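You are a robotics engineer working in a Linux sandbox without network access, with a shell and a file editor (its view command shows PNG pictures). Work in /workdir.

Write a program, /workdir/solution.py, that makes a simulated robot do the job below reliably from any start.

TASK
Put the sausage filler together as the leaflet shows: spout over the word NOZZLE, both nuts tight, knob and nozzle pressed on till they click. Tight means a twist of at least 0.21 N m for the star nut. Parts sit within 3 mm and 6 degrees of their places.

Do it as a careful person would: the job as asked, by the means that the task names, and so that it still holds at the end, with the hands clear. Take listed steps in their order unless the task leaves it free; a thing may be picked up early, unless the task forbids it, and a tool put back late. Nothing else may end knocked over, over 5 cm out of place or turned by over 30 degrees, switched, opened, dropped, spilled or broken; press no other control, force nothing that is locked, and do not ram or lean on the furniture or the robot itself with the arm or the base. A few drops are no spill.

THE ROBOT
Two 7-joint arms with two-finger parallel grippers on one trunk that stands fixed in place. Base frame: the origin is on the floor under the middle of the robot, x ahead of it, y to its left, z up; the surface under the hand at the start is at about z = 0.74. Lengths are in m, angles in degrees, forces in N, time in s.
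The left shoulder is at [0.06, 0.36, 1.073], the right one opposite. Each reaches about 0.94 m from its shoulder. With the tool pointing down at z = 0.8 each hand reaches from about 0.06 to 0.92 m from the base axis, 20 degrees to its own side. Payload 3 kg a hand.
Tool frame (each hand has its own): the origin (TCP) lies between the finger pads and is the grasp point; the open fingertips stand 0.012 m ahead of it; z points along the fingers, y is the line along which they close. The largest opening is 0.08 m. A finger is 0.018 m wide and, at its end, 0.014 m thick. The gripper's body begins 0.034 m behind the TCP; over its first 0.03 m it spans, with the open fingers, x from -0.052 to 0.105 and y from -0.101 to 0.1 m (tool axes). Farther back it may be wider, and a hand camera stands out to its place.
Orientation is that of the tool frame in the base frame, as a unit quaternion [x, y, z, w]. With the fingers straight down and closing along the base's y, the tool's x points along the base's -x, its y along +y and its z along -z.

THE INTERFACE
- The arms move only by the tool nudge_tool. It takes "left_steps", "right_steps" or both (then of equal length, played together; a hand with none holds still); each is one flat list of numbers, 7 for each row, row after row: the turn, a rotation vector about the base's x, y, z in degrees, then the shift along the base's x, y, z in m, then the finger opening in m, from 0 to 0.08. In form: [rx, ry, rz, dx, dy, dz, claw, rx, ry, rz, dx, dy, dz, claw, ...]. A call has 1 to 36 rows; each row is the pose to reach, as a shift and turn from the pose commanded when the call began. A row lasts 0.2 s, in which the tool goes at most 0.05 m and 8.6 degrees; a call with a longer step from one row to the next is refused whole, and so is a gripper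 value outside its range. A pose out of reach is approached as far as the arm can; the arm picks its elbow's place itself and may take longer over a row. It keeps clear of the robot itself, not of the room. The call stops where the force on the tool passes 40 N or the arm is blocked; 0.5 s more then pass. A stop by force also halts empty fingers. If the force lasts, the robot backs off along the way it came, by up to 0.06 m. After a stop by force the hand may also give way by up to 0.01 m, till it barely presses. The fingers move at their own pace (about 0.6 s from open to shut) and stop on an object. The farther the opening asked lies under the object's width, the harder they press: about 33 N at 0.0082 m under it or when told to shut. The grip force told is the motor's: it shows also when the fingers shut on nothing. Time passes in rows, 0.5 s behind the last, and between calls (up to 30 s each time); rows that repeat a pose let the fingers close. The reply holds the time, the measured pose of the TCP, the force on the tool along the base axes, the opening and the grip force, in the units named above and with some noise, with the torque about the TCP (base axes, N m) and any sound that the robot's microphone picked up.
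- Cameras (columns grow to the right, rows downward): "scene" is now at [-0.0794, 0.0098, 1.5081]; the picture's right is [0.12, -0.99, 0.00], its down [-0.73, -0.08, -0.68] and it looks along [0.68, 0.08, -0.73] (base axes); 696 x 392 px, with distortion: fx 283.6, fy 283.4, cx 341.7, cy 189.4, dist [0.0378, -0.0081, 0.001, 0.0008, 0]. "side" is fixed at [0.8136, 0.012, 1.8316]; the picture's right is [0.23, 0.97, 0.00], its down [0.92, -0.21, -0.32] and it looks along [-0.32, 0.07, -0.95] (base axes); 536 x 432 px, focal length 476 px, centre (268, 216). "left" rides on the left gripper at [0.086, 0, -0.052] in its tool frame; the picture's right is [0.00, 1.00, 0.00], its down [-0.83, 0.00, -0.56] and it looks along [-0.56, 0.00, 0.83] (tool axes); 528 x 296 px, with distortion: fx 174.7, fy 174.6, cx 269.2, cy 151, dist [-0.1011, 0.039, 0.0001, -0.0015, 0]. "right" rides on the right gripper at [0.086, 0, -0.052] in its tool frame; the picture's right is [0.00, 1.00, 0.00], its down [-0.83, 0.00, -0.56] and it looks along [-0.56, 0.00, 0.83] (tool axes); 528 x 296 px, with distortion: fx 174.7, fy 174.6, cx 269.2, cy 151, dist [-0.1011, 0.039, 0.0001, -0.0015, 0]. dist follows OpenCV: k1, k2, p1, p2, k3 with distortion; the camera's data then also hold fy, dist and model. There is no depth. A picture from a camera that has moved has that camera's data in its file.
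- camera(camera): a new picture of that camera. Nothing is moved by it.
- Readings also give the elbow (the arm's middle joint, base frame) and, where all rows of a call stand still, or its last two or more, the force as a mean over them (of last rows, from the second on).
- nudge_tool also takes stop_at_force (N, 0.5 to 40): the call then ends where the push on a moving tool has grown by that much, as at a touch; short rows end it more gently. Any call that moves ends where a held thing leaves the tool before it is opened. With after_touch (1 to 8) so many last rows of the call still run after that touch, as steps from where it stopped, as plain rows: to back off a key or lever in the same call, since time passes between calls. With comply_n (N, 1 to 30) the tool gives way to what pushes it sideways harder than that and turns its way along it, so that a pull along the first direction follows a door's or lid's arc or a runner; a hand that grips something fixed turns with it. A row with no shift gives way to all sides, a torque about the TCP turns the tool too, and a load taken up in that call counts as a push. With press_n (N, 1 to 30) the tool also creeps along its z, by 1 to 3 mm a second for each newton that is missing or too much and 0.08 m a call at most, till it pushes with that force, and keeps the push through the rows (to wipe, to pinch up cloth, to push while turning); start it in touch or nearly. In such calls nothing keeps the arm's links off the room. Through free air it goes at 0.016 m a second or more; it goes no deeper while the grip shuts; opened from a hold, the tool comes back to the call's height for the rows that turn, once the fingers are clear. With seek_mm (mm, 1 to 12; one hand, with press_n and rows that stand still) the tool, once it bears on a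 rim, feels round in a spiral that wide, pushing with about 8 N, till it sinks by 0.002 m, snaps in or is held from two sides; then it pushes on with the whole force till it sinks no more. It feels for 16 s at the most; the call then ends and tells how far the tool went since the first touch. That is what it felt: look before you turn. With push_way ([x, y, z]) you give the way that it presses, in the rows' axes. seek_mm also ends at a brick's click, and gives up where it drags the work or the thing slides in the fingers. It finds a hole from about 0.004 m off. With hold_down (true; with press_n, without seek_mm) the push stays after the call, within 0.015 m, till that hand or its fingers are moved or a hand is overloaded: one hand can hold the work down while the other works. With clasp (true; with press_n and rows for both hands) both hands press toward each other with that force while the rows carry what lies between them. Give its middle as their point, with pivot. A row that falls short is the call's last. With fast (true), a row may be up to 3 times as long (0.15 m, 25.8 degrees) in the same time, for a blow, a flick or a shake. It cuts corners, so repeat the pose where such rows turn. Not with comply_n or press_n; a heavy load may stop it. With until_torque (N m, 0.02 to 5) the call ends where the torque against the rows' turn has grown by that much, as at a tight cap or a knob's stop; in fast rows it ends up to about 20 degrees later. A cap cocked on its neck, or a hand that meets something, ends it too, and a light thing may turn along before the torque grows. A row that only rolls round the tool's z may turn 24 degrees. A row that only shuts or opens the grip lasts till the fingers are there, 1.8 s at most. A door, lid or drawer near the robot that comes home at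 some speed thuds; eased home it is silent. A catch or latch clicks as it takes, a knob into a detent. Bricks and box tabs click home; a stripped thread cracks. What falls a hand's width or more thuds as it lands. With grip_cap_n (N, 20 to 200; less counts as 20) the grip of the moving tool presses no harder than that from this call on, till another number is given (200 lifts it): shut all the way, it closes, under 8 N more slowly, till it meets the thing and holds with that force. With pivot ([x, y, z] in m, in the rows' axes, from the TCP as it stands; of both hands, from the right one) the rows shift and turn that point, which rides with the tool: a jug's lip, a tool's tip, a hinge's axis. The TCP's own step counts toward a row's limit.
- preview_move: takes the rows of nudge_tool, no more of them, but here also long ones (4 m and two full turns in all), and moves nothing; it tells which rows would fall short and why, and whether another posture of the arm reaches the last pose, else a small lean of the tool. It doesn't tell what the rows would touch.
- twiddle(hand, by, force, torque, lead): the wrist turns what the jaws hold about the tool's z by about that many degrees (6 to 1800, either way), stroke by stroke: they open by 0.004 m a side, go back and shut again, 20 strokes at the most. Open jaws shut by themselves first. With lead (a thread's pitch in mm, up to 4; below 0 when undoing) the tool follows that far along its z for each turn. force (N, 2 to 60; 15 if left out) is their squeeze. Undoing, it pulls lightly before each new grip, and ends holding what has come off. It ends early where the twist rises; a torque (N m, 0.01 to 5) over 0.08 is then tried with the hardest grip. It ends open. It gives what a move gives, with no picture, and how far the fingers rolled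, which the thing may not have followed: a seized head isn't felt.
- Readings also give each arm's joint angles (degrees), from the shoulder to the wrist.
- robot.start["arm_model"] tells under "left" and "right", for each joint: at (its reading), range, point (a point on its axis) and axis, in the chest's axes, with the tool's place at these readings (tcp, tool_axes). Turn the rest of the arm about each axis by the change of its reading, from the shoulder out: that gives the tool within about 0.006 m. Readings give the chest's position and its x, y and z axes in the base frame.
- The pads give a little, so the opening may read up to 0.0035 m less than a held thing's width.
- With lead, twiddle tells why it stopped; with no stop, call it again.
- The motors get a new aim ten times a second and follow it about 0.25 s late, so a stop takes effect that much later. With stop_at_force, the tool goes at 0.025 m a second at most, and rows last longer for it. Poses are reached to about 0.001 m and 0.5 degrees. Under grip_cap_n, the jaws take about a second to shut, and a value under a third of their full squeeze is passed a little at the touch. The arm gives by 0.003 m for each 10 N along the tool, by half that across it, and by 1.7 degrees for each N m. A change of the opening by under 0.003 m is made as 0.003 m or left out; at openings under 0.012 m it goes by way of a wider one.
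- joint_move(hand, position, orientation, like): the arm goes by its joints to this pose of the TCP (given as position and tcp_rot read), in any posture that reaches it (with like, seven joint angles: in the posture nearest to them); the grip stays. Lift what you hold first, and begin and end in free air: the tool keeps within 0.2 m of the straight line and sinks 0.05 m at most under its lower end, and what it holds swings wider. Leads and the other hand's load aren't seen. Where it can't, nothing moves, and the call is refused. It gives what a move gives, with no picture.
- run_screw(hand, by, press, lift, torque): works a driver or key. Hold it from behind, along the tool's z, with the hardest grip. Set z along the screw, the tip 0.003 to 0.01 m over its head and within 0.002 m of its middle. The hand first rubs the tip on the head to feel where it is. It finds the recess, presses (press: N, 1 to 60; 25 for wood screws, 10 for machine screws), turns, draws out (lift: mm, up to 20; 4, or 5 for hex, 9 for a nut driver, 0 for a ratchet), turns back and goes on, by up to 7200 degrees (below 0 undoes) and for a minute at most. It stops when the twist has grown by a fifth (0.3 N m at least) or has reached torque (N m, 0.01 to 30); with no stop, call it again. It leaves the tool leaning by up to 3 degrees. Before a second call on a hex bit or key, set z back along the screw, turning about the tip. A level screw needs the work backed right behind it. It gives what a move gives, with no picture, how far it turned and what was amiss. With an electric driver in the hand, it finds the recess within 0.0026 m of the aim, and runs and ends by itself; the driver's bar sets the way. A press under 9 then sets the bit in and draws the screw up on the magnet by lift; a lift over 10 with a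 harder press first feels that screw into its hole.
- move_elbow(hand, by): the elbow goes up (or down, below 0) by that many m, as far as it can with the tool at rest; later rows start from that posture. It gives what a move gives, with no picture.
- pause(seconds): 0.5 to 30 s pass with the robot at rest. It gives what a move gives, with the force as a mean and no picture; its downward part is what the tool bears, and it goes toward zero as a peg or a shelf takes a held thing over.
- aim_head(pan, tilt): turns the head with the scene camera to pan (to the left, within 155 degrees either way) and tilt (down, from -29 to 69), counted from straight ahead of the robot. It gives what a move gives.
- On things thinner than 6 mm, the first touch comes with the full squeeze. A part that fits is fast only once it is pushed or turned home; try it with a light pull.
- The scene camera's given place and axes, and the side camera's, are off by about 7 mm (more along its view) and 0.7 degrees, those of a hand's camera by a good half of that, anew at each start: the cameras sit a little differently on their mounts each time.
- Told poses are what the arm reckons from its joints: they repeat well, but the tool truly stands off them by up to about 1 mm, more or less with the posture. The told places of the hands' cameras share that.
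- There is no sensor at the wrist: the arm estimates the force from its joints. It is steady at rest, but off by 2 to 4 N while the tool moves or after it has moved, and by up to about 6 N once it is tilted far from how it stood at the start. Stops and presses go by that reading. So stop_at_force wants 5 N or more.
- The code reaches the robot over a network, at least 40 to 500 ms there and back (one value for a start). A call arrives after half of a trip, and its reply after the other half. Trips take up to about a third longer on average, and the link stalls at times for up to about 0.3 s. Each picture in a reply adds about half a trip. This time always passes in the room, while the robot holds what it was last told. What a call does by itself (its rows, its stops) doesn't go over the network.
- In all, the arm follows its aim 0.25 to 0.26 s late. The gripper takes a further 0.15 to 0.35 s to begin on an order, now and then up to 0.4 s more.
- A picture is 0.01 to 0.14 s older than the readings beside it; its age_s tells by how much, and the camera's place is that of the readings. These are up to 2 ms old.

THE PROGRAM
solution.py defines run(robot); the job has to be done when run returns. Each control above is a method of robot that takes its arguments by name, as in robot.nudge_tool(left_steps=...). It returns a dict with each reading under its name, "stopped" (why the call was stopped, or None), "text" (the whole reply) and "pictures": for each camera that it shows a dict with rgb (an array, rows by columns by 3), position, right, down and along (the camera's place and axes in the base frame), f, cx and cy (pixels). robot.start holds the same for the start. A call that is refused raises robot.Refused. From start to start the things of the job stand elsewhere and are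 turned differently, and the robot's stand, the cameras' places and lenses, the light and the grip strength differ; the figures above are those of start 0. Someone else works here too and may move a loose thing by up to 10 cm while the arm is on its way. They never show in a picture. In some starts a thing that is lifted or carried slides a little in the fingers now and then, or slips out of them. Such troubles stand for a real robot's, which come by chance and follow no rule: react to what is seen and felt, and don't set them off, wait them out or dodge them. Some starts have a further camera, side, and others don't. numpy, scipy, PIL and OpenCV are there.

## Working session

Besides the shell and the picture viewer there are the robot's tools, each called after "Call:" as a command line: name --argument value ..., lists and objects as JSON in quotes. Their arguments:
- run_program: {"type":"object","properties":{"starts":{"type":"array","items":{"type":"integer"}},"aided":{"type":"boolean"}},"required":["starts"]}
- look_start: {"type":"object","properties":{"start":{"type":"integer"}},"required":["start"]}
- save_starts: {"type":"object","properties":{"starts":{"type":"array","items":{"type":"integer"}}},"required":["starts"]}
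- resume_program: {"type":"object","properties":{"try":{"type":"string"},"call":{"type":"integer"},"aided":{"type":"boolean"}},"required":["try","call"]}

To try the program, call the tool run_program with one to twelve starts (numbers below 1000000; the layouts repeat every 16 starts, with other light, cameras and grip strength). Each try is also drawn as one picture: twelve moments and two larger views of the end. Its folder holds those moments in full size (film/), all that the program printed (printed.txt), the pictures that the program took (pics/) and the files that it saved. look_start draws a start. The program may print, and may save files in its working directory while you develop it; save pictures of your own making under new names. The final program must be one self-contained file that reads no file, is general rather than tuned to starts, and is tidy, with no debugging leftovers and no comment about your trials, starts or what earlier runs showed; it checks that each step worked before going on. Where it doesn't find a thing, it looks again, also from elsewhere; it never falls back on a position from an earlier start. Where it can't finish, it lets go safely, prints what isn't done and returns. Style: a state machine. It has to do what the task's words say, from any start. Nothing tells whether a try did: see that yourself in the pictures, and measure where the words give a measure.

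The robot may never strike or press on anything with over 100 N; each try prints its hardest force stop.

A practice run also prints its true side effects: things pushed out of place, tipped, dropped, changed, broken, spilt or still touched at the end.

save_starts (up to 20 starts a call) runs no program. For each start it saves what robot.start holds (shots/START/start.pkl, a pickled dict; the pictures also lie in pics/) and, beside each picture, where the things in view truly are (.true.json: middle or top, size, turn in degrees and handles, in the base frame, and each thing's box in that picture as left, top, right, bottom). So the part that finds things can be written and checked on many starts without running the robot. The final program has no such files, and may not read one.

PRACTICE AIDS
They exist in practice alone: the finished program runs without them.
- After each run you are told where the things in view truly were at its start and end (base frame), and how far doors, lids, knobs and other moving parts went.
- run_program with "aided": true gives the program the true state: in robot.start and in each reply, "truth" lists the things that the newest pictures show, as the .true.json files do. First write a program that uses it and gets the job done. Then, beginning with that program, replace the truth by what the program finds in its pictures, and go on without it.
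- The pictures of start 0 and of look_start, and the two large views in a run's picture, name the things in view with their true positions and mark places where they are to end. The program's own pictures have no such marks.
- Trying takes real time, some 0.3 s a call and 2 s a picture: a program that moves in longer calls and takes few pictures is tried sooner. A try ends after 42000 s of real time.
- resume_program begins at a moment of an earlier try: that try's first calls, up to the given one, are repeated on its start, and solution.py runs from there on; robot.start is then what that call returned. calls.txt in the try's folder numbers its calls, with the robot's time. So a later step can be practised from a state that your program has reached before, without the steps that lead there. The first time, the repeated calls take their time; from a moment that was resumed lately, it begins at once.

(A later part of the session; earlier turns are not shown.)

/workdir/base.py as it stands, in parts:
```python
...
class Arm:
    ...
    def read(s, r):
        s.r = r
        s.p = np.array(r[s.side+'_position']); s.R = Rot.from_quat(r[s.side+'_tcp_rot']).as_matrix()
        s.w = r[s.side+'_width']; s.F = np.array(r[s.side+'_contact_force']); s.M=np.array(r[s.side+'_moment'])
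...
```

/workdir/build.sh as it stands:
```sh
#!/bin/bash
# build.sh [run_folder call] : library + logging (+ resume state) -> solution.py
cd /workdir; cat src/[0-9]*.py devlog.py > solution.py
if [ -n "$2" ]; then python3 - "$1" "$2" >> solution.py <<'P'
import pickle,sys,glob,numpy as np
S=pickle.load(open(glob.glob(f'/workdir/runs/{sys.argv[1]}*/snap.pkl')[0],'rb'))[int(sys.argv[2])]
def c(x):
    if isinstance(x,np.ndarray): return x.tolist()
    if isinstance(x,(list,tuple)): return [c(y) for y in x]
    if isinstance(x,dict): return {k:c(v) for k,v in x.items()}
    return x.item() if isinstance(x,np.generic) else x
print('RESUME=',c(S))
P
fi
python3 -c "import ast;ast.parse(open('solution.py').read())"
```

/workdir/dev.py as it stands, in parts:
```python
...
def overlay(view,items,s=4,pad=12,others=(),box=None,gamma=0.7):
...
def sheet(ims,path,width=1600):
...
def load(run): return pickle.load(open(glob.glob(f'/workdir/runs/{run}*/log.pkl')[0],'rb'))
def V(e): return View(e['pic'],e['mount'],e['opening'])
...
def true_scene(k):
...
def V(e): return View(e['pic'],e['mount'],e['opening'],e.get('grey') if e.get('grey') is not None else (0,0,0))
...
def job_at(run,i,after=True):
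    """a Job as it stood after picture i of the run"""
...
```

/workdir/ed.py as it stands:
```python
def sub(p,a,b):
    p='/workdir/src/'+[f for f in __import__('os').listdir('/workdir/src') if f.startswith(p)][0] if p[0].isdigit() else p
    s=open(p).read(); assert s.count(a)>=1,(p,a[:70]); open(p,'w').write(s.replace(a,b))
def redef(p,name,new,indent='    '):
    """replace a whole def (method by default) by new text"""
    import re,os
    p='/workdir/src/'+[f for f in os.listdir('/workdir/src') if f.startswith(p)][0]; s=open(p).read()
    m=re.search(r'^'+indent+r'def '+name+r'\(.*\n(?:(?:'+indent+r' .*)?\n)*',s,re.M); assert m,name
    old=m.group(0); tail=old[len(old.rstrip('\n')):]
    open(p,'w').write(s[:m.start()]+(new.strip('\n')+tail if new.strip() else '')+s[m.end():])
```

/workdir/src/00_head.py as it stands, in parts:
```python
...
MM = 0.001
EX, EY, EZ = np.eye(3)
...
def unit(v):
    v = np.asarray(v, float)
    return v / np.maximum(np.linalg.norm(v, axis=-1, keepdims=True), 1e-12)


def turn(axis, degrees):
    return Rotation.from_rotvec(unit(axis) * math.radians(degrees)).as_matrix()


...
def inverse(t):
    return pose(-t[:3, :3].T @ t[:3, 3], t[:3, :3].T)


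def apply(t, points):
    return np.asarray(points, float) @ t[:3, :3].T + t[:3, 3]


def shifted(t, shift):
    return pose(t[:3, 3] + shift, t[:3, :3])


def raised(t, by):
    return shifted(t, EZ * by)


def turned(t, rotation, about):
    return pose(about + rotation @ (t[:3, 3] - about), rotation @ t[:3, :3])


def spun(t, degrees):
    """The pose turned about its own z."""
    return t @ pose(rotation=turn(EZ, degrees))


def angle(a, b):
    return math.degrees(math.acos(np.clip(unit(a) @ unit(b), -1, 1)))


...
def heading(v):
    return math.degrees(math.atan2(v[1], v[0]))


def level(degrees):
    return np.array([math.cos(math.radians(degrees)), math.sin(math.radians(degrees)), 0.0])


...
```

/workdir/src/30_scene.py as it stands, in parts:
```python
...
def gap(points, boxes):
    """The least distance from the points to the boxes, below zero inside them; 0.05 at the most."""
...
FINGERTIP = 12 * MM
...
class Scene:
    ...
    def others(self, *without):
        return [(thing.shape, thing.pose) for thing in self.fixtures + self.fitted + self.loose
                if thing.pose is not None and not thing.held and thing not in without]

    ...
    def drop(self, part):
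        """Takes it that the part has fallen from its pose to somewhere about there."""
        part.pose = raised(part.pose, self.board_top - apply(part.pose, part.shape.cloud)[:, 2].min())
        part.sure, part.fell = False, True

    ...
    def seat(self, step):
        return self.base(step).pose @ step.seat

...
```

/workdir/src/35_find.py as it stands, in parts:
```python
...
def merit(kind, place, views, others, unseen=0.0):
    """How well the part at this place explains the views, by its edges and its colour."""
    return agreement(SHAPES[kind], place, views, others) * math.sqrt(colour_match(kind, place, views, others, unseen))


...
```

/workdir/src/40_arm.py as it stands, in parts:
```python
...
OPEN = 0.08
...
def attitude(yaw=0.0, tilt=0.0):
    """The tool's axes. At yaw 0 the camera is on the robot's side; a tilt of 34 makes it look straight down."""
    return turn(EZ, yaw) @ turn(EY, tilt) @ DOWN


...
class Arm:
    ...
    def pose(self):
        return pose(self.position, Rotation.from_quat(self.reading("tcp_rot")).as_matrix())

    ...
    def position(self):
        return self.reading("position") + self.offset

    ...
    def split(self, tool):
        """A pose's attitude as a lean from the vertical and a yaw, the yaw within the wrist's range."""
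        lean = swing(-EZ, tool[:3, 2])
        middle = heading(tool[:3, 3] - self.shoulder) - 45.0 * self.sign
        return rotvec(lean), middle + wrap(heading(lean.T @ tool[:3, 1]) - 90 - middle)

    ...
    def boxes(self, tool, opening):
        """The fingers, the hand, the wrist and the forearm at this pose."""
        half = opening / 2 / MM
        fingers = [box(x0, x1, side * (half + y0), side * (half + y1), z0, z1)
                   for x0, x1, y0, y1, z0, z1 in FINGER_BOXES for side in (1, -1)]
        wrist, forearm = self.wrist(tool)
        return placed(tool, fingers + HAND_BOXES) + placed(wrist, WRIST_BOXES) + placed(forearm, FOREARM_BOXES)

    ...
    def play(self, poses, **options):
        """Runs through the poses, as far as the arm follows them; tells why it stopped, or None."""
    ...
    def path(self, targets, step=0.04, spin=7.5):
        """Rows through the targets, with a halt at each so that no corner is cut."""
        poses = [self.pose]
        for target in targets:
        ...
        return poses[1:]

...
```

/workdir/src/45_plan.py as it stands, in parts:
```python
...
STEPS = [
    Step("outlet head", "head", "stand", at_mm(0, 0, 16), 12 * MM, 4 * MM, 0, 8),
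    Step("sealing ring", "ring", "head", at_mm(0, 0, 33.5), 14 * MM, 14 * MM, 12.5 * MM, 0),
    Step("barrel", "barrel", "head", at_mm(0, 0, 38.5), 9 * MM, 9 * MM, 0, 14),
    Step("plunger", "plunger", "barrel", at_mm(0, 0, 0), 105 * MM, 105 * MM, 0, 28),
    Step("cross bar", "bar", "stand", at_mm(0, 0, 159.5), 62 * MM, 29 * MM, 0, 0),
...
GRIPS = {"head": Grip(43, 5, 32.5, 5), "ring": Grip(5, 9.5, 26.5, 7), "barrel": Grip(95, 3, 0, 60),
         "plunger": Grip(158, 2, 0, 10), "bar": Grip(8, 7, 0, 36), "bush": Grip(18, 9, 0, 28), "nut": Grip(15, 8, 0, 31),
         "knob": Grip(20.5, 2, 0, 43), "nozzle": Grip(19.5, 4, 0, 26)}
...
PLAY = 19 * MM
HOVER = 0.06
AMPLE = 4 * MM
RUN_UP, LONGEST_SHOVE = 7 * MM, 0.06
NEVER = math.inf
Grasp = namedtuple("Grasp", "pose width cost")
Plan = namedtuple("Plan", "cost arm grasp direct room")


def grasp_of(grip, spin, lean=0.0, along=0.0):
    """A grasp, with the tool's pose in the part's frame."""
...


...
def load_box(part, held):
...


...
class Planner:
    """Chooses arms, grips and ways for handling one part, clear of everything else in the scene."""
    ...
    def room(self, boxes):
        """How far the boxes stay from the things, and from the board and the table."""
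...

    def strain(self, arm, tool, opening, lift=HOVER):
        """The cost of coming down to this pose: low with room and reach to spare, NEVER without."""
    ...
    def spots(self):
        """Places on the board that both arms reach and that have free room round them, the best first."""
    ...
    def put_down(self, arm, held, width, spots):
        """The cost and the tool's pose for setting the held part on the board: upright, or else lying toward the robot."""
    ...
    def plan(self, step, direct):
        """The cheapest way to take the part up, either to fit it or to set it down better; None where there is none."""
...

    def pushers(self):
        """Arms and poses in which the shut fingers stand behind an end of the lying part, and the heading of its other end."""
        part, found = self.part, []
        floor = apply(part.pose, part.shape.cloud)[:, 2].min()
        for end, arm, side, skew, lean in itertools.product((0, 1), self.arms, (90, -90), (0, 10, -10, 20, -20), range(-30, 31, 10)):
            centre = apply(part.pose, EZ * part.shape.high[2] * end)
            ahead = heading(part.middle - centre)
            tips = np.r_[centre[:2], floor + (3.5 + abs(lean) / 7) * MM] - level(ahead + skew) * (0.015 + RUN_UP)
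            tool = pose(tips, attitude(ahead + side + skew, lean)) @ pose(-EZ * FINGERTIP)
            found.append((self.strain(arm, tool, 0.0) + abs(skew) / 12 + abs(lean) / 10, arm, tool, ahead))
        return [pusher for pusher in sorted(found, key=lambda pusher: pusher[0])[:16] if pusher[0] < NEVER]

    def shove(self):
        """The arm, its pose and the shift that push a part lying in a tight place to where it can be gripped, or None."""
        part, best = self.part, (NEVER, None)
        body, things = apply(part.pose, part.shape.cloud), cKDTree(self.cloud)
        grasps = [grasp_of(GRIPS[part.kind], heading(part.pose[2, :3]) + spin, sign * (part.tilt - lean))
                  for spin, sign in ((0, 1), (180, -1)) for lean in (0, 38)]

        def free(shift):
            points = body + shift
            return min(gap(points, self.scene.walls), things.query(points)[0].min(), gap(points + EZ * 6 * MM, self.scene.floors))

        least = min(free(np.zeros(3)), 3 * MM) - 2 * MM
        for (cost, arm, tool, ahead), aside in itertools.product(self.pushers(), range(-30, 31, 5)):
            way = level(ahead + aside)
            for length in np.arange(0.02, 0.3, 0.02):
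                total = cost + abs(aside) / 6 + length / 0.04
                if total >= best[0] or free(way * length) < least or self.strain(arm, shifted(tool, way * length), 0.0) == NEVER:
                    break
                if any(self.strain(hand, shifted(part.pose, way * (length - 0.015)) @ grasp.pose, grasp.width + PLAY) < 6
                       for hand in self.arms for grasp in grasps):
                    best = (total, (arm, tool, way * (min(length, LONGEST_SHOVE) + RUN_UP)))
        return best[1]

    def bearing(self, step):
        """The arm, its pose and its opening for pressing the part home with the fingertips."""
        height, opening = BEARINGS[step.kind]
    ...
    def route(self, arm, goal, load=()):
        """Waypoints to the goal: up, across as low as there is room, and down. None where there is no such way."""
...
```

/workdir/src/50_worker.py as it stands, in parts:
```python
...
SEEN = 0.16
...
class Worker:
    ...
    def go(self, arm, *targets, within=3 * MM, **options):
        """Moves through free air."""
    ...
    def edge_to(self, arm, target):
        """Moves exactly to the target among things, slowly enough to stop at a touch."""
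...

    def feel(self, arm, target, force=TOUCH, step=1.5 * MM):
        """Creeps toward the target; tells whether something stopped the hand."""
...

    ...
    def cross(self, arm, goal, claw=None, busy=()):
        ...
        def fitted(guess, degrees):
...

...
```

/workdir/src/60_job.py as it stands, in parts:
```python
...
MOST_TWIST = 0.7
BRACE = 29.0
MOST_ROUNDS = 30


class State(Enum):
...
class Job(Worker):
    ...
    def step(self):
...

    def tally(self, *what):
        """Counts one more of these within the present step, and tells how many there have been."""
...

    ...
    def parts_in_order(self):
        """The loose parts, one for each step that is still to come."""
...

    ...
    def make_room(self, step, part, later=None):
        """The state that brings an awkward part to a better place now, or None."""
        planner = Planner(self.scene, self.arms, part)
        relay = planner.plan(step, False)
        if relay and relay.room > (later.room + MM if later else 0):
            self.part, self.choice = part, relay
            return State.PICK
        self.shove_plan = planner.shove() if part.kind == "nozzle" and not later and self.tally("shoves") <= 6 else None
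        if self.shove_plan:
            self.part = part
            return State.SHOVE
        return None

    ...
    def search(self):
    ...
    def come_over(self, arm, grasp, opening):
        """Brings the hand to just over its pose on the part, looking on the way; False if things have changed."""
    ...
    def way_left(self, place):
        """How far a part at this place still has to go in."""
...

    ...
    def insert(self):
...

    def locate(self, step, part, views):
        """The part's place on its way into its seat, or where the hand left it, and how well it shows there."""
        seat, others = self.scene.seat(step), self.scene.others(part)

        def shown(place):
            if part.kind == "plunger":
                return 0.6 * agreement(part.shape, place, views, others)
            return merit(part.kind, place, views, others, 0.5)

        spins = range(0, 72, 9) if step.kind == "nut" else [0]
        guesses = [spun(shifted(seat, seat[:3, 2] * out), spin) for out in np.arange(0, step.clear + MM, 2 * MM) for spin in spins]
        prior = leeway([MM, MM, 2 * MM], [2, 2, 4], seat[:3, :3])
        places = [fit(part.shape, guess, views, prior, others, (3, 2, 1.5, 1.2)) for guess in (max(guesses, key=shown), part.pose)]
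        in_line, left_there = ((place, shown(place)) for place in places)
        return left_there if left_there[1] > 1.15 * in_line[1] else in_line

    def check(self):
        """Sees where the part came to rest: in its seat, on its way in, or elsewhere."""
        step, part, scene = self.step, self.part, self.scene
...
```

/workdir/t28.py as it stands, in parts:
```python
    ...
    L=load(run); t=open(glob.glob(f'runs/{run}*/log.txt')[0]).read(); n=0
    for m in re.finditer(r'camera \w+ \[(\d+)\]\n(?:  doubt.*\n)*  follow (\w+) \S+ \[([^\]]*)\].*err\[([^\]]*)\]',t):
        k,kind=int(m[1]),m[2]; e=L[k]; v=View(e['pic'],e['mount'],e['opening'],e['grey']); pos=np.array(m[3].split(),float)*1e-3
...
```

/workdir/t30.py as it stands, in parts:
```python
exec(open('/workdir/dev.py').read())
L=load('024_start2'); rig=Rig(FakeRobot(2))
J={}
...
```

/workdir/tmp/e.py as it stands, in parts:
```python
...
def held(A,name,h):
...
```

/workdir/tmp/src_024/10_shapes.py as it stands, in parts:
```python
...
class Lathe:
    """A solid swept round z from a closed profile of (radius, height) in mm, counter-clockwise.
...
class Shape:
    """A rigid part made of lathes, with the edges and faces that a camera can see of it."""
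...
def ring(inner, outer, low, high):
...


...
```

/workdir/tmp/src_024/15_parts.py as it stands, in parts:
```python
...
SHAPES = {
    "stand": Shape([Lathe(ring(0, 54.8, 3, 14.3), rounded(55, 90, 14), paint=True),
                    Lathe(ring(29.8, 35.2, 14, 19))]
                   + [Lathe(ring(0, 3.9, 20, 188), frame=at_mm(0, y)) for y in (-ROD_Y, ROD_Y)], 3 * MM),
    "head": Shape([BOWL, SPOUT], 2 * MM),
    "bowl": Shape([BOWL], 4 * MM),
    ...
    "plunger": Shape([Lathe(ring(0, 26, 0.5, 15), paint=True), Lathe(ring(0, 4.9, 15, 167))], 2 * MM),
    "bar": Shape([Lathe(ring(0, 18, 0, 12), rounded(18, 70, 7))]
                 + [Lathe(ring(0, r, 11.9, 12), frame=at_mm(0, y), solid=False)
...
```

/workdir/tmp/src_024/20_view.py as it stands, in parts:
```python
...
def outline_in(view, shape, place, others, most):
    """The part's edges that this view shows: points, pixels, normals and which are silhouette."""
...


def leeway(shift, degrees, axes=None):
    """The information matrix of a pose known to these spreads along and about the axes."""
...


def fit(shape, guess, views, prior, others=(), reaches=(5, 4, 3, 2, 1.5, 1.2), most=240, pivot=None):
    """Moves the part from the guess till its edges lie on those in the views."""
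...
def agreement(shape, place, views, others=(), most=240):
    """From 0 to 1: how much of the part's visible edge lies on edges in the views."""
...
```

View /workdir/tmp/see.png

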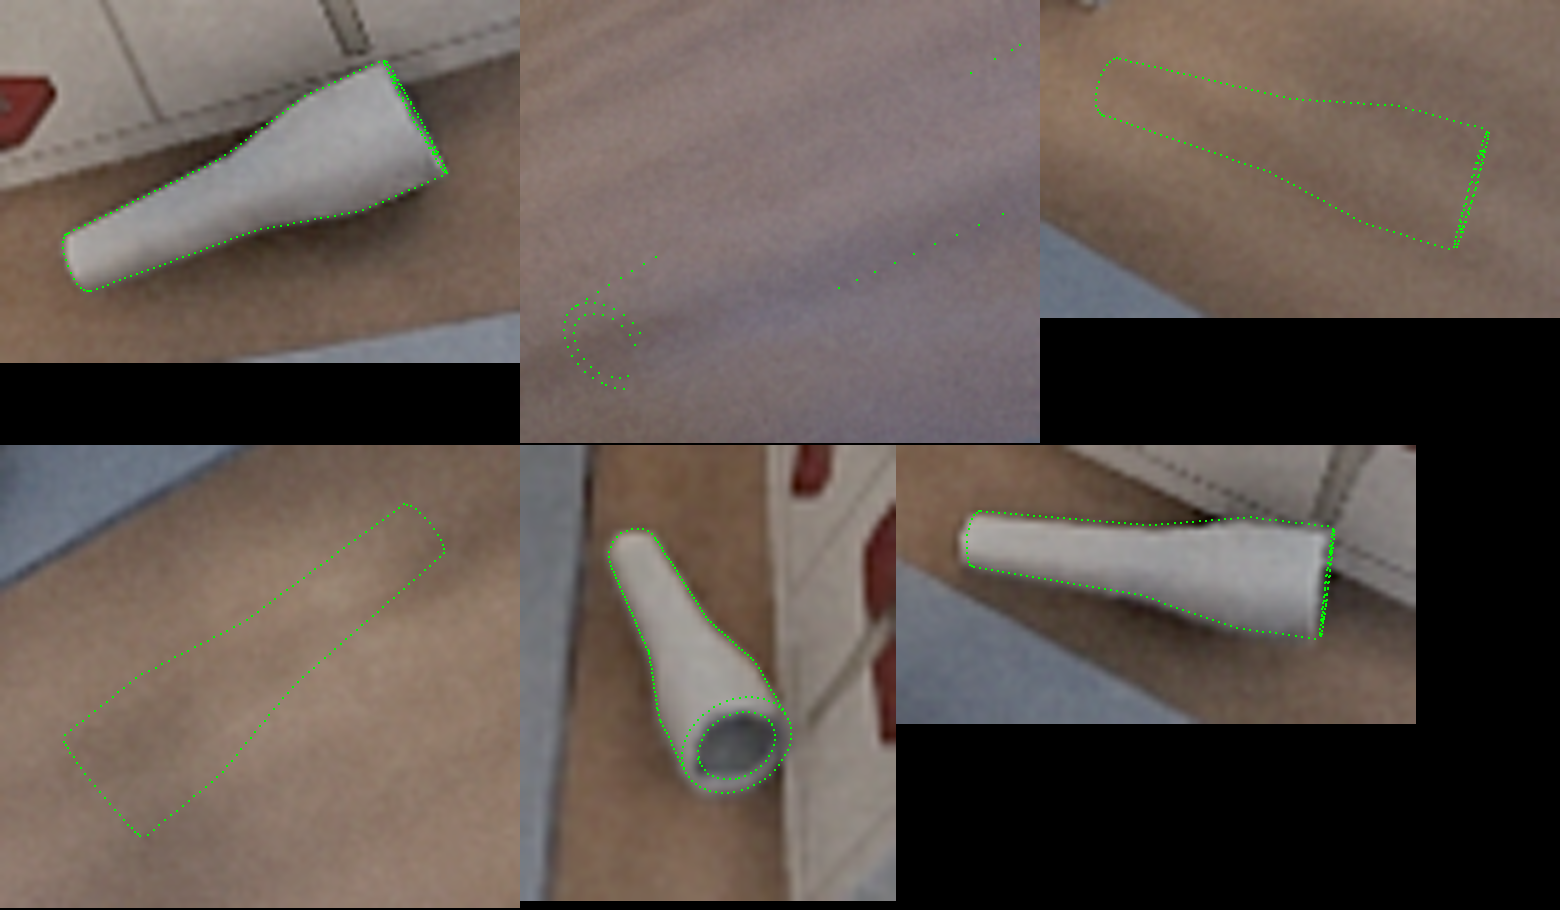

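```bash
cd /workdir && export OMP_NUM_THREADS=1 && cat > tmp/e3.py <<'E'
import sys; sys.path.insert(0,'/workdir')
from ed import *
sub('45','RUN_UP, LONGEST_SHOVE = 7 * MM, 0.06','RUN_UP, LONGEST_SHOVE = 7 * MM, 0.05\n# Where a fingertip can bear on the lying nozzle\'s cone: the height and the radius there.\nCONE = 30 * MM, 11 * MM')
sub('45','Plan = namedtuple("Plan", "cost arm grasp direct room")','Plan = namedtuple("Plan", "cost arm grasp direct room")\nShove = namedtuple("Shove", "cost arm tool opening shift")')
redef('45','pushers','''
    def pushers(self):
        """Ways to push the lying nozzle along: with the shut fingers behind an end, or with one open finger on its cone."""
        part, ways = self.part, []
        floor, axis = apply(part.pose, part.shape.cloud)[:, 2].min(), heading(part.pose[:3, 2])
        for side, skew, lean in itertools.product((90, -90), range(-20, 21, 10), range(-30, 31, 5)):
            cost, rotation, along = abs(skew) / 12 + abs(lean) / 10, attitude(axis + side + skew, lean), level(axis + skew)
            for end, sign in ((0, 1), (part.shape.high[2], -1)):
                tips = np.r_[apply(part.pose, EZ * end)[:2], floor + (3.5 + abs(lean) / 7) * MM] - sign * along * (0.015 + RUN_UP)
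                ways.append((cost, pose(tips, rotation) @ pose(-EZ * FINGERTIP), 0.0, sign * level(axis)))
            for opening, roll in itertools.product((0.045, OPEN), (0, 10)):
                centre = apply(part.pose, EZ * CONE[0])
                tool = pose(centre - along * opening / 2, rotation) @ pose(-EZ * (FINGERTIP + CONE[1]))
                ways.append((cost + 3 + roll / 10, turned(tool, turn(np.cross(along, EZ), roll), centre), opening, -level(axis)))
        return [Shove(cost + self.strain(arm, tool, opening), arm, tool, opening, way)
                for arm in self.arms for cost, tool, opening, way in ways]
''')
redef('45','shove','''
    def shove(self):
        """The cheapest push that takes the nozzle from a tight place toward one where it can be gripped, or None."""
        part, best = self.part, Shove(NEVER, None, None, None, None)
        body, things = apply(part.pose, part.shape.cloud), cKDTree(self.cloud)
        grasps = [grasp_of(GRIPS[part.kind], heading(part.pose[2, :3]) + spin, sign * (part.tilt - lean))
                  for spin, sign in ((0, 1), (180, -1)) for lean in (0, 38)]

        def free(shift):
            points = body + shift
            return min(gap(points, self.scene.walls), things.query(points)[0].min(), gap(points + EZ * 6 * MM, self.scene.floors))

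        least = min(free(np.zeros(3)), 3 * MM) - 2 * MM
        for push, aside in itertools.product(sorted(self.pushers(), key=lambda push: push.cost)[:100], range(-30, 31, 5)):
            way = turn(EZ, aside) @ push.shift
            for length in np.arange(0.02, 0.3, 0.02):
                cost = push.cost + abs(aside) / 6 + length / 0.04
                if (cost >= best.cost or free(way * length) < least
                        or self.strain(push.arm, shifted(push.tool, way * length), push.opening) == NEVER):
                    break
                if any(self.strain(arm, shifted(part.pose, way * (length - 0.015)) @ grasp.pose, grasp.width + PLAY) < 6
                       for arm in self.arms for grasp in grasps):
                    best = push._replace(cost=cost, shift=way * (min(length, LONGEST_SHOVE) + RUN_UP))
        return best if best.arm else None
''')
redef('60','shove','''
    def shove(self):
        """Pushes the lying part along: by an end with the shut fingers, or bearing on it with an open one."""
        _, arm, tool, opening, shift = self.shove_plan
        part = self.part
        behind = inverse(part.pose) @ tool
        if not self.come_over(arm, behind, opening):
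            return State.PLAN
        tool, part.sure = part.pose @ behind, False
        self.edge_to(arm, raised(tool, 0.02))
        touched = self.feel(arm, raised(tool, -5 * MM if opening else 0), step=2.5 * MM)
        if arm.position[2] < tool[2, 3] + 3 * MM:
            start = arm.pose
            if opening:
                arm.play([start] * 6 + arm.path([shifted(start, shift)], 3 * MM), press_n=DRAG, push_way=[0.0, 0.0, -1.0])
            else:
                self.feel(arm, raised(shifted(start, shift), touched * MM), 6, 4 * MM)
            part.pose = shifted(part.pose, (arm.position - start[:3, 3] - unit(shift) * RUN_UP) * (1, 1, 0))
            self.go(arm, shifted(arm.pose, EZ * 6 * MM if opening else -unit(shift) * 4 * MM), step=3 * MM)
        self.go(arm, raised(arm.pose, HOVER), step=0.015)
        self.counts[self.done, "settled", len(STEPS) - 1] = 0
        return State.PLAN
''')
sub('60','BRACE = 29.0','BRACE, DRAG = 29.0, 8.0')
sub('60','self.tally("shoves") <= 6','self.tally("shoves") <= 8')
E
python3 tmp/e3.py; cat > t19.py <<'E'
exec(open('/workdir/dev.py').read())
for k in (4,11):
    t0=time.time(); sc,rig=true_scene(k); part=[t for t in sc.loose if t.kind=='nozzle'][0]
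    for it in range(5):
        P=Planner(sc,rig.arms,part); r=P.plan(STEPS[-1],False)
        print(k,part.middle,round(heading(part.pose[:3,2])),'wall gap',round(gap(apply(part.pose,part.shape.cloud),sc.walls),3),'relay',r and (r.arm.side,round(r.cost,1),round(r.room*1e3,1),round(r.grasp.width*1e3)))
        if r and r.room>AMPLE: break
        d=P.shove(); print('   ',d and (round(d.cost,1),d.arm.side,d.opening,np.round(np.degrees(d.arm.split(d.tool)[0])),round(d.arm.split(d.tool)[1]),d.tool[:3,3],d.shift,round(heading(d.shift)),[round(x*1e3,1) for x in P.room(d.arm.boxes(d.tool,d.opening))]),round(time.time()-t0,1))
        if not d: break
        part.pose=shifted(part.pose,d.shift-unit(d.shift)*RUN_UP)
E
python3 t19.py
```

```text
4 [ 0.7782 -0.0645  0.7517] 98 wall gap 0.005 relay None
    (np.float64(17.3), 'right', 0.045, array([  8., -30.,   0.]), 176, array([ 0.7679, -0.1022,  0.7687]), array([ 0.0034, -0.0569,  0.    ]), -87, [np.float64(6.1), np.float64(6.4)]) 7.9
4 [ 0.7812 -0.1144  0.7517] 98 wall gap 0.004 relay None
    (np.float64(10.4), 'right', 0.08, array([ -1., -20.,   0.]), -2, array([ 0.7741, -0.1665,  0.7746]), array([ 0.0084, -0.0564,  0.    ]), -82, [np.float64(16.0), np.float64(19.2)]) 16.9
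4 [ 0.7886 -0.1638  0.7517] 98 wall gap 0.006 relay ('right', np.float64(10.9), np.float64(10.8), 34)
11 [ 0.6533 -0.0574  0.7507] 104 wall gap 0.003 relay None
    (np.float64(12.7), 'right', 0.08, array([  5., -19.,   0.]), 14, array([ 0.6583, -0.1103,  0.7734]), array([ 0.0039, -0.0569,  0.    ]), -86, [np.float64(10.3), np.float64(18.8)]) 13.2
11 [ 0.6567 -0.1072  0.7507] 104 wall gap 0.003 relay ('right', np.float64(19.1), np.float64(0.8), 44)
    (np.float64(9.3), 'right', 0.08, array([  4., -15.,   0.]), 14, array([ 0.6636, -0.1597,  0.774 ]), array([ 0.0137, -0.0553,  0.    ]), -76, [np.float64(11.1), np.float64(19.8)]) 28.1
11 [ 0.6688 -0.1558  0.7507] 104 wall gap 0.007 relay ('right', np.float64(9.4), np.float64(7.6), 26)
```

```bash
cd /workdir && export OMP_NUM_THREADS=1 && cat > tmp/e3.py <<'E'
import sys; sys.path.insert(0,'/workdir')
from ed import *
redef('60','make_room','''
    def make_room(self, step, part, later=None):
        """The state that brings an awkward part to a better place now, or None."""
        planner = Planner(self.scene, self.arms, part)
        self.part, self.choice = part, planner.plan(step, False)
        room = self.choice.room if self.choice else 0.0
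        if part.kind == "nozzle" and room < AMPLE and self.tally("shoves") <= 8:
            self.shove_plan = planner.shove()
            if self.shove_plan:
                return State.SHOVE
        return State.PICK if room > (later.room + MM if later else 0) else None
''')
E
python3 tmp/e3.py; grep -n "== \|SETBACK" runs/024_start2/log.txt | sed -n 1,12p; cat > tmp/t37.py <<'E'
exec(open('/workdir/dev.py').read())
L=load('024_start2')
idx=[i for i,e in enumerate(L) if e['held'] and e['held'][0]=='bush']; print(idx)
for i in idx[:3]:
    j=job_at('024_start2',i); ld=j.load; P=Planner(j.scene,j.arms,ld.part); c,t=P.put_down(ld.arm,ld.held,ld.width,P.spots())
    print(i,round(ld.part.tilt),round(angle(ld.held[:3,2],-EZ)),c,t is not None and (t[:3,3],angle(t[:3,2],-EZ),angle((t@ld.held)[:3,2],EZ),P.route(ld.arm,raised(t,HOVER),[load_box(ld.part,ld.held)]) is not None))
# locate false positives: views at the check of step k, asked for the part of step k+1
L=load('023_start0'); import re
txt=open(glob.glob('/workdir/runs/023_start0*/log.txt')[0]).read()
for m in re.finditer(r'== CHECK step(\d)(.*?)\n== ',txt,re.S):
    k=int(m.group(1)); ids=[int(x) for x in re.findall(r'camera \w+ \[(\d+)\]',m.group(2))]
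    j=job_at('023_start0',ids[-1]); vs=[V(L[i]) for i in ids]
    if j.done!=k+1 or k==9: continue
    part=j.parts_in_order()[0]; part.pose=j.scene.seat(j.step)
    p,s=j.locate(j.step,part,vs); print('absent',j.step.kind,round(s,2),'present',STEPS[k].kind,re.findall(r'locate \w+ (\S+)',m.group(2)))
E
python3 tmp/t37.py
```

```text
1:== SURVEY step0 
46:== PLAN step0 after call 29
47:== SEARCH step0 bush
58:== PLAN step0 after call 38
59:== SEARCH step0 nozzle
69:== PLAN step0 after call 46
70:== PICK step0 head left direct=True cost5.8 room50 lean0 w5
89:== AIM step0 head
112:== INSERT step0 head
125:== CHECK step0 head
137:== PINCH step0 head
147:== PLAN step1 after call 96
[77, 78, 85, 86, 87, 94, 95, 96, 97, 98]
77 88 88 15.272307287237929 (array([ 0.3511, -0.1114,  0.7747]), 0.27476266358381574, 88.20337134083518, True)
78 64 89 19.07837339600519 (array([0.3367, 0.0486, 0.7745]), 24.329457496706883, 64.42126254220614, True)
85 89 40 7.911806116182863 (array([0.3552, 0.0462, 0.7725]), 30.999999999999993, 8.967452778680759, True)
absent ring 0.06 present head ['0.34']
absent barrel 0.12 present ring ['0.36']
absent plunger 0.25 present barrel ['0.23']
absent bar 0.04 present plunger ['0.34']
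absent bush 0.06 present bar ['0.27']
absent nut 0.05 present bush ['0.26']
absent nozzle 0.04 present knob ['0.34']
```

```bash
cd /workdir && export OMP_NUM_THREADS=1 && cat > tmp/t37.py <<'E'
exec(open('/workdir/dev.py').read())
import re
ROD=Shape([Lathe(ring(0, 4.9, 15, 167))], 2 * MM)
for run in ('023_start0','023_start1','024_start5','024_start2','024_start6'):
    L=load(run); txt=open(glob.glob(f'/workdir/runs/{run}*/log.txt')[0]).read(); o=run
    for m in re.finditer(r'== CHECK step([123])(.*?)\n== ',txt,re.S):
        k=int(m.group(1)); ids=[int(x) for x in re.findall(r'camera \w+ \[(\d+)\]',m.group(2))]
        j=job_at(run,ids[-1]); vs=[V(L[i]) for i in ids]; sc=j.scene
        for kind,st in (('barrel',2),('plunger',3)):
            if k not in (st-1,st): continue
            part=[t for t in sc.loose+sc.fitted if t.kind==kind][0]
            try: seat=sc.seat(STEPS[st])
            except StopIteration: continue
            part.pose=seat; p,s=j.locate(STEPS[st],part,vs); oth=sc.others(part)
            o+=f" | {kind} {'in' if k==st else 'ABS'} {s:.2f} out{(inverse(seat)@p)[2,3]*1e3:.0f}"
            if kind=='plunger': o+=f" rod {max(agreement(ROD,shifted(seat,EZ*z),vs,oth) for z in np.arange(0,.106,.004)):.2f}/{agreement(ROD,p,vs,oth):.2f}"
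            else: o+=f" agr {agreement(part.shape,p,vs,oth):.2f}"
    print(o)
E
python3 tmp/t37.py
```

```text
023_start0 | barrel ABS 0.12 out5 agr 0.26 | barrel in 0.23 out-1 agr 0.65 | plunger ABS 0.25 out90 rod 0.05/0.04 | plunger in 0.34 out-0 rod 0.48/0.58
023_start1 | barrel ABS 0.11 out6 agr 0.24 | barrel in 0.20 out-1 agr 0.62 | plunger ABS 0.25 out91 rod 0.04/0.03 | plunger in 0.29 out0 rod 0.44/0.48
024_start5 | barrel ABS 0.09 out5 agr 0.22 | barrel in 0.19 out-1 agr 0.47 | plunger ABS 0.20 out91 rod 0.04/0.04 | plunger in 0.29 out-1 rod 0.47/0.49
024_start2 | barrel ABS 0.08 out2 agr 0.17 | barrel in 0.17 out-1 agr 0.51 | plunger ABS 0.20 out91 rod 0.04/0.03 | plunger in 0.28 out-1 rod 0.38/0.46
024_start6 | barrel ABS 0.08 out5 agr 0.20 | barrel in 0.18 out-1 agr 0.53 | plunger ABS 0.24 out90 rod 0.06/0.04 | plunger in 0.25 out91 rod 0.31/0.20 | plunger in 0.26 out-0 rod 0.38/0.43
```

```bash
cd /workdir && export OMP_NUM_THREADS=1 && cat > tmp/e3.py <<'E'
import sys; sys.path.insert(0,'/workdir')
from ed import *
sub('15','''    "bar": Shape([Lathe(ring(0, 18, 0, 12)''','''    "rod": Shape([Lathe(ring(0, 4.9, 15, 167))], 2 * MM),
    "bar": Shape([Lathe(ring(0, 18, 0, 12)''')
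redef('60','locate','''
    def locate(self, step, part, views):
        """The part's place on its way into its seat, or where the hand left it, and how well it shows there."""
        seat, others = self.scene.seat(step), self.scene.others(part)
        shape = SHAPES["rod"] if part.kind == "plunger" else part.shape

        def shown(place):
            if part.kind in GLEAMING:
                return GLEAMING[part.kind] * agreement(shape, place, views, others)
            return merit(part.kind, place, views, others, 0.5)

        spins = range(0, 72, 9) if step.kind == "nut" else [0]
        guesses = [spun(shifted(seat, seat[:3, 2] * out), spin) for out in np.arange(0, step.clear + MM, 2 * MM) for spin in spins]
        prior = leeway([MM, MM, 2 * MM], [2, 2, 4], seat[:3, :3])
        places = [fit(shape, guess, views, prior, others, (3, 2, 1.5, 1.2)) for guess in (max(guesses, key=shown), part.pose)]
        in_line, left_there = ((place, shown(place)) for place in places)
        return left_there if left_there[1] > 1.15 * in_line[1] else in_line
''')
sub('60','MOST_ROUNDS = 30','MOST_ROUNDS = 30\n# Bare steel has no colour of its own: these parts are known by their edges, which count so much.\nGLEAMING = {"barrel": 0.47, "plunger": 0.8}')
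E
python3 tmp/e3.py; sed -i 's/ROD=Shape.*/ROD=SHAPES["rod"]/' tmp/t37.py; python3 tmp/t37.py | sed 's/ rod [0-9./]*//g; s/ agr [0-9.]*//g'; grep -h "closely barrel\|closely plunger" runs/02*/log.txt | cut -c1-60; ./build.sh
```

```text
023_start0 | barrel ABS 0.12 out6 | barrel in 0.30 out-1 | plunger ABS 0.04 out18 | plunger in 0.46 out-0
023_start1 | barrel ABS 0.11 out5 | barrel in 0.29 out-1 | plunger ABS 0.04 out11 | plunger in 0.39 out-0
024_start5 | barrel ABS 0.10 out4 | barrel in 0.22 out-1 | plunger ABS 0.05 out-1 | plunger in 0.39 out-1
024_start2 | barrel ABS 0.08 out2 | barrel in 0.24 out-1 | plunger ABS 0.05 out-0 | plunger in 0.36 out-1
024_start6 | barrel ABS 0.09 out5 | barrel in 0.25 out-1 | plunger ABS 0.06 out4 | plunger in 0.30 out0 | plunger in 0.33 out0
  closely barrel False 0.08 [766.5 361.8 752.2] ax[0.001 0.0
  closely barrel False 0.08 [766.5 361.8 752.2] ax[0.001 0.0
  closely barrel False 0.09 [766.5 361.8 752.2] ax[0.001 0.0
  closely barrel False 0.08 [766.5 361.8 752.2] ax[0.001 0.0
  closely barrel False 0.11 [766.5 361.8 752.2] ax[0.001 0.0
  closely barrel False 0.08 [766.5 361.8 752.2] ax[0.001 0.0
  closely barrel False 0.07 [766.5 361.8 752.2] ax[0.001 0.0
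  closely barrel False 0.08 [766.5 361.8 752.2] ax[0.001 0.0
  closely barrel False 0.08 [766.5 361.8 752.2] ax[0.001 0.0
  closely barrel False 0.07 [766.5 361.8 752.2] ax[0.001 0.0
  closely barrel True 0.11 [871.1 456.2 771. ] ax[-1.    -0.
  closely barrel True 0.08 [526.2 132.2 753.1] ax[-0. -0.  1
  closely barrel True 0.36 [739.6 363.4 750.4] ax[-0. -0.  1
```

```bash
cd /workdir && sed -n '/== INSERT step3/,/== PLAN step4/p' runs/024_start6/log.txt | grep -v "^  stand\|^  base" | cut -c1-170 | head -50
```

```text
== INSERT step3 plunger
#238 t433 nud l stop_at_force=10 p[ 646.3  132.1 1076.7] F[0.3, -0.9, -2.0] w0.0094 
#239 t434 nud l stop_at_force=10 p[ 645.   131.9 1075.5] F[0.3, 0.1, -0.7] w0.0094 
#240 t434 nud l stop_at_force=10 p[ 646.2  131.7 1076.2] F[-0.9, -1.3, -1.8] w0.0094 
#241 t436 nud l stop_at_force=10 p[ 646.3  131.7 1076.3] F[-0.9, -1.1, -1.5] w0.0094 
#242 t438 nud l stop_at_force=7.0 p[ 646.3  132.2 1066.8] F[0.6, -0.4, -0.4] w0.0094 stopped in row 11 (left hand): TOUCH
  left 98.6 [0.1 0.4]
  left 98.6 [0.1 0.4]
  left 98.6 [0.1 0.4]
#243 t441 nud l press_n=28.0 p[ 646.2  132.  1023.2] F[-1.4, -0.4, 7.8] w0.0094 
#244 t443 nud l press_n=28.0 p[646.4 132.  975.8] F[-0.4, 0.3, 7.0] w0.0094 
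#245 t446 nud l press_n=28.0 p[647.4 130.9 968.6] F[-3.7, -0.9, 26.4] w0.0094 
#246 t449 nud l press_n=28.0 p[647.5 130.9 968.6] F[-3.6, -0.9, 26.5] w0.0094 
#247 t450 nud l  p[647.  131.  968.6] F[-1.2, -1.2, 5.7] w0.0094 
#248 camera left [77]
  load 0.39 [ -1.6   0.2 160.7] ax[ 0.002 -0.001 -1.   ] yaw134.3 err[ 1. -1.  2.] tilt1/0
#249 t452 nud l  p[647.  131.  968.6] F[-1.2, 0.2, -0.7] w0.0224 
#250 t455 nud l stop_at_force=12 p[ 645.4  132.4 1009.1] F[-1.2, 1.3, -1.1] w0.0224 
== CHECK step3 plunger
#251 camera left [78]
#252 t459 nud l  p[ 645.5   96.3 1009.4] F[-1.2, -0.2, 0.2] w0.0797 
#253 t460 nud l  p[645.   97.2 969. ] F[-1.6, -0.4, -0.7] w0.0797 
#254 camera left [79]
#255 t463 nud l  p[636.7 144.2 973.3] F[-1.4, 0.0, -1.6] w0.0797 
#256 camera left [80]
  locate plunger 0.25 off [-0.5  0.8 91. ] ax[ 0.006 -0.007  1.   ] yaw-0.2 3
  check PRESS err[ 0.  0. 92.] tilt1/0
== PRESS step3 plunger
#257 t466 nud l  p[ 645.8  129.3 1091.9] F[0.2, 0.4, -1.3] w0.0 
#258 t470 nud l stop_at_force=7.0 p[ 647.1  129.9 1066.3] F[-0.7, 0.1, -0.1] w0.0 
#259 t472 nud l  p[ 646.9  129.7 1121.9] F[0.3, 0.3, -1.5] w0.0 
== CHECK step3 plunger
#260 camera left [81]
#261 t476 nud l  p[ 646.   104.9 1121.9] F[-1.6, -0.4, -1.6] w0.0797 
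#262 t478 nud l  p[ 646.1  105.  1098.3] F[-1.0, 0.6, -0.5] w0.0797 
#263 camera left [82]
#264 t480 nud l  p[ 605.5  198.5 1098.3] F[-1.2, -1.2, -1.4] w0.0797 
#265 t481 nud l  p[ 605.8  198.2 1086.3] F[-0.2, -0.9, -0.4] w0.0797 
#266 camera left [83]
  locate plunger 0.26 off [-1.5  1.6 -0.1] ax[ 0.011 -0.006  1.   ] yaw-0.5 3
  check PLAN err[-0.  0.  1.] tilt0/0
== PLAN step4 after call 266
```

```bash
cd /workdir && export OMP_NUM_THREADS=1 && cat > tmp/e3.py <<'E'
import sys; sys.path.insert(0,'/workdir')
from ed import *
sub('60','''            if part.kind in GLEAMING:
                return GLEAMING[part.kind] * agreement(shape, place, views, others)
''','''            if part.kind == "plunger":
                bare = max((inverse(seat) @ place)[2, 3] / BARE_ROD + 1, 0.1)
                return SEEN + (0.8 * agreement(shape, place, views, others) - SEEN) * bare
            if part.kind == "barrel":
                return 0.47 * agreement(shape, place, views, others)
''')
sub('60','''\n# Bare steel has no colour of its own: these parts are known by their edges, which count so much.\nGLEAMING = {"barrel": 0.47, "plunger": 0.8}''','\nBARE_ROD = 62 * MM')
sub('60','''        def shown(place):
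''','''        def shown(place):
            """Bright steel is known by its edges alone; of the plunger's rod, the more that stands out, the more it counts."""
''')
E
python3 tmp/e3.py; python3 tmp/t37.py | sed 's/ rod [0-9./]*//g; s/ agr [0-9.]*//g'; cat > tmp/t38.py <<'E'
exec(open('/workdir/dev.py').read())
L=load('024_start6'); j=job_at('024_start6',76); part=j.load.part; print(j.way_left(part.pose)); part.held=False; vs=[V(L[i]) for i in (75,76)]; j.scene.drop(part)
p,s=j.locate(STEPS[3],part,vs); print(j.way_left(p),s)
E
python3 tmp/t38.py; ./build.sh
```

```text
023_start0 | barrel ABS 0.12 out6 | barrel in 0.30 out-1 | plunger ABS 0.03 out0 | plunger in 0.45 out28
023_start1 | barrel ABS 0.11 out5 | barrel in 0.29 out-1 | plunger ABS 0.04 out0 | plunger in 0.39 out-0
024_start5 | barrel ABS 0.10 out4 | barrel in 0.22 out-1 | plunger ABS 0.05 out-1 | plunger in 0.39 out-1
024_start2 | barrel ABS 0.08 out2 | barrel in 0.24 out-1 | plunger ABS 0.05 out-0 | plunger in 0.39 out28
024_start6 | barrel ABS 0.09 out5 | barrel in 0.25 out-1 | plunger ABS 0.05 out4 | plunger in 0.30 out0 | plunger in 0.33 out0
0.10890394731929542
0.1038665336100203 0.7615066119706408
```

```bash
cd /workdir && export OMP_NUM_THREADS=1 && cat > tmp/e3.py <<'E'
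import sys; sys.path.insert(0,'/workdir')
from ed import *
sub('60','''                bare = max((inverse(seat) @ place)[2, 3] / BARE_ROD + 1, 0.1)
                return SEEN + (0.8 * agreement(shape, place, views, others) - SEEN) * bare
''','''                bare, seated = (sum(len(outline_in(view, shape, t, others, 240)[0]) + 1 for view in views) for t in (place, seat))
                return SEEN + (0.8 * agreement(shape, place, views, others) - SEEN) * bare / seated
''')
sub('60','\nBARE_ROD = 62 * MM','')
E
python3 tmp/e3.py; python3 tmp/t37.py | sed 's/ rod [0-9./]*//g; s/ agr [0-9.]*//g'; python3 tmp/t38.py; cat > tmp/t39.py <<'E'
exec(open('/workdir/dev.py').read())
import re
for run in ('023_start0','024_start2'):
    L=load(run); txt=open(glob.glob(f'/workdir/runs/{run}*/log.txt')[0]).read()
    m=re.search(r'== CHECK step(3)(.*?)\n== ',txt,re.S); ids=[int(x) for x in re.findall(r'camera \w+ \[(\d+)\]',m.group(2))]
    j=job_at(run,ids[-1]); vs=[V(L[i]) for i in ids]; sc=j.scene; part=sc.fitted[-1]; seat=sc.seat(STEPS[3]); oth=sc.others(part)
    for v in vs: print([(round(agreement(SHAPES['rod'],raised(seat,z*MM),[v],oth),2),len(outline_in(v,SHAPES['rod'],raised(seat,z*MM),oth,240)[0])) for z in (0,6,14,28,50,100)])
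    sheet([overlay(v,[(SHAPES['rod'],raised(seat,0.028))],500,60,oth) for v in vs],'tmp/see.png')
E
python3 tmp/t39.py
```

```text
023_start0 | barrel ABS 0.12 out6 | barrel in 0.30 out-1 | plunger ABS 0.06 out104 | plunger in 0.46 out-0
023_start1 | barrel ABS 0.11 out5 | barrel in 0.29 out-1 | plunger ABS 0.07 out104 | plunger in 0.39 out-0
024_start5 | barrel ABS 0.10 out4 | barrel in 0.22 out-1 | plunger ABS 0.07 out102 | plunger in 0.39 out-1
024_start2 | barrel ABS 0.08 out2 | barrel in 0.24 out-1 | plunger ABS 0.08 out102 | plunger in 0.36 out-1
024_start6 | barrel ABS 0.09 out5 | barrel in 0.25 out-1 | plunger ABS 0.08 out104 | plunger in 0.30 out0 | plunger in 0.33 out0
0.10890394731929542
0.1038665336100203 0.3605150892155814
[(np.float64(0.45), 139), (np.float64(0.43), 145), (np.float64(0.4), 153), (np.float64(0.38), 167), (np.float64(0.3), 175), (np.float64(0.19), 119)]
[(np.float64(0.18), 22), (np.float64(0.29), 22), (np.float64(0.26), 22), (np.float64(0.09), 24), (np.float64(0.06), 46), (np.float64(0.04), 50)]
[(np.float64(0.54), 122), (np.float64(0.52), 128), (np.float64(0.48), 136), (np.float64(0.48), 130), (np.float64(0.49), 129), (np.float64(0.4), 83)]
[(np.float64(0.32), 141), (np.float64(0.31), 147), (np.float64(0.28), 155), (np.float64(0.3), 169), (np.float64(0.24), 175), (np.float64(0.17), 131)]
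[(np.float64(0.28), 22), (np.float64(0.18), 22), (np.float64(0.21), 22), (np.float64(0.1), 31), (np.float64(0.07), 53), (np.float64(0.04), 52)]
[(np.float64(0.43), 122), (np.float64(0.41), 128), (np.float64(0.39), 136), (np.float64(0.41), 124), (np.float64(0.41), 124), (np.float64(0.36), 78)]
```

```bash
cd /workdir && ./build.sh && rm -rf tmp/src_025 && cp -r src tmp/src_025
```

```text
(no output)
```

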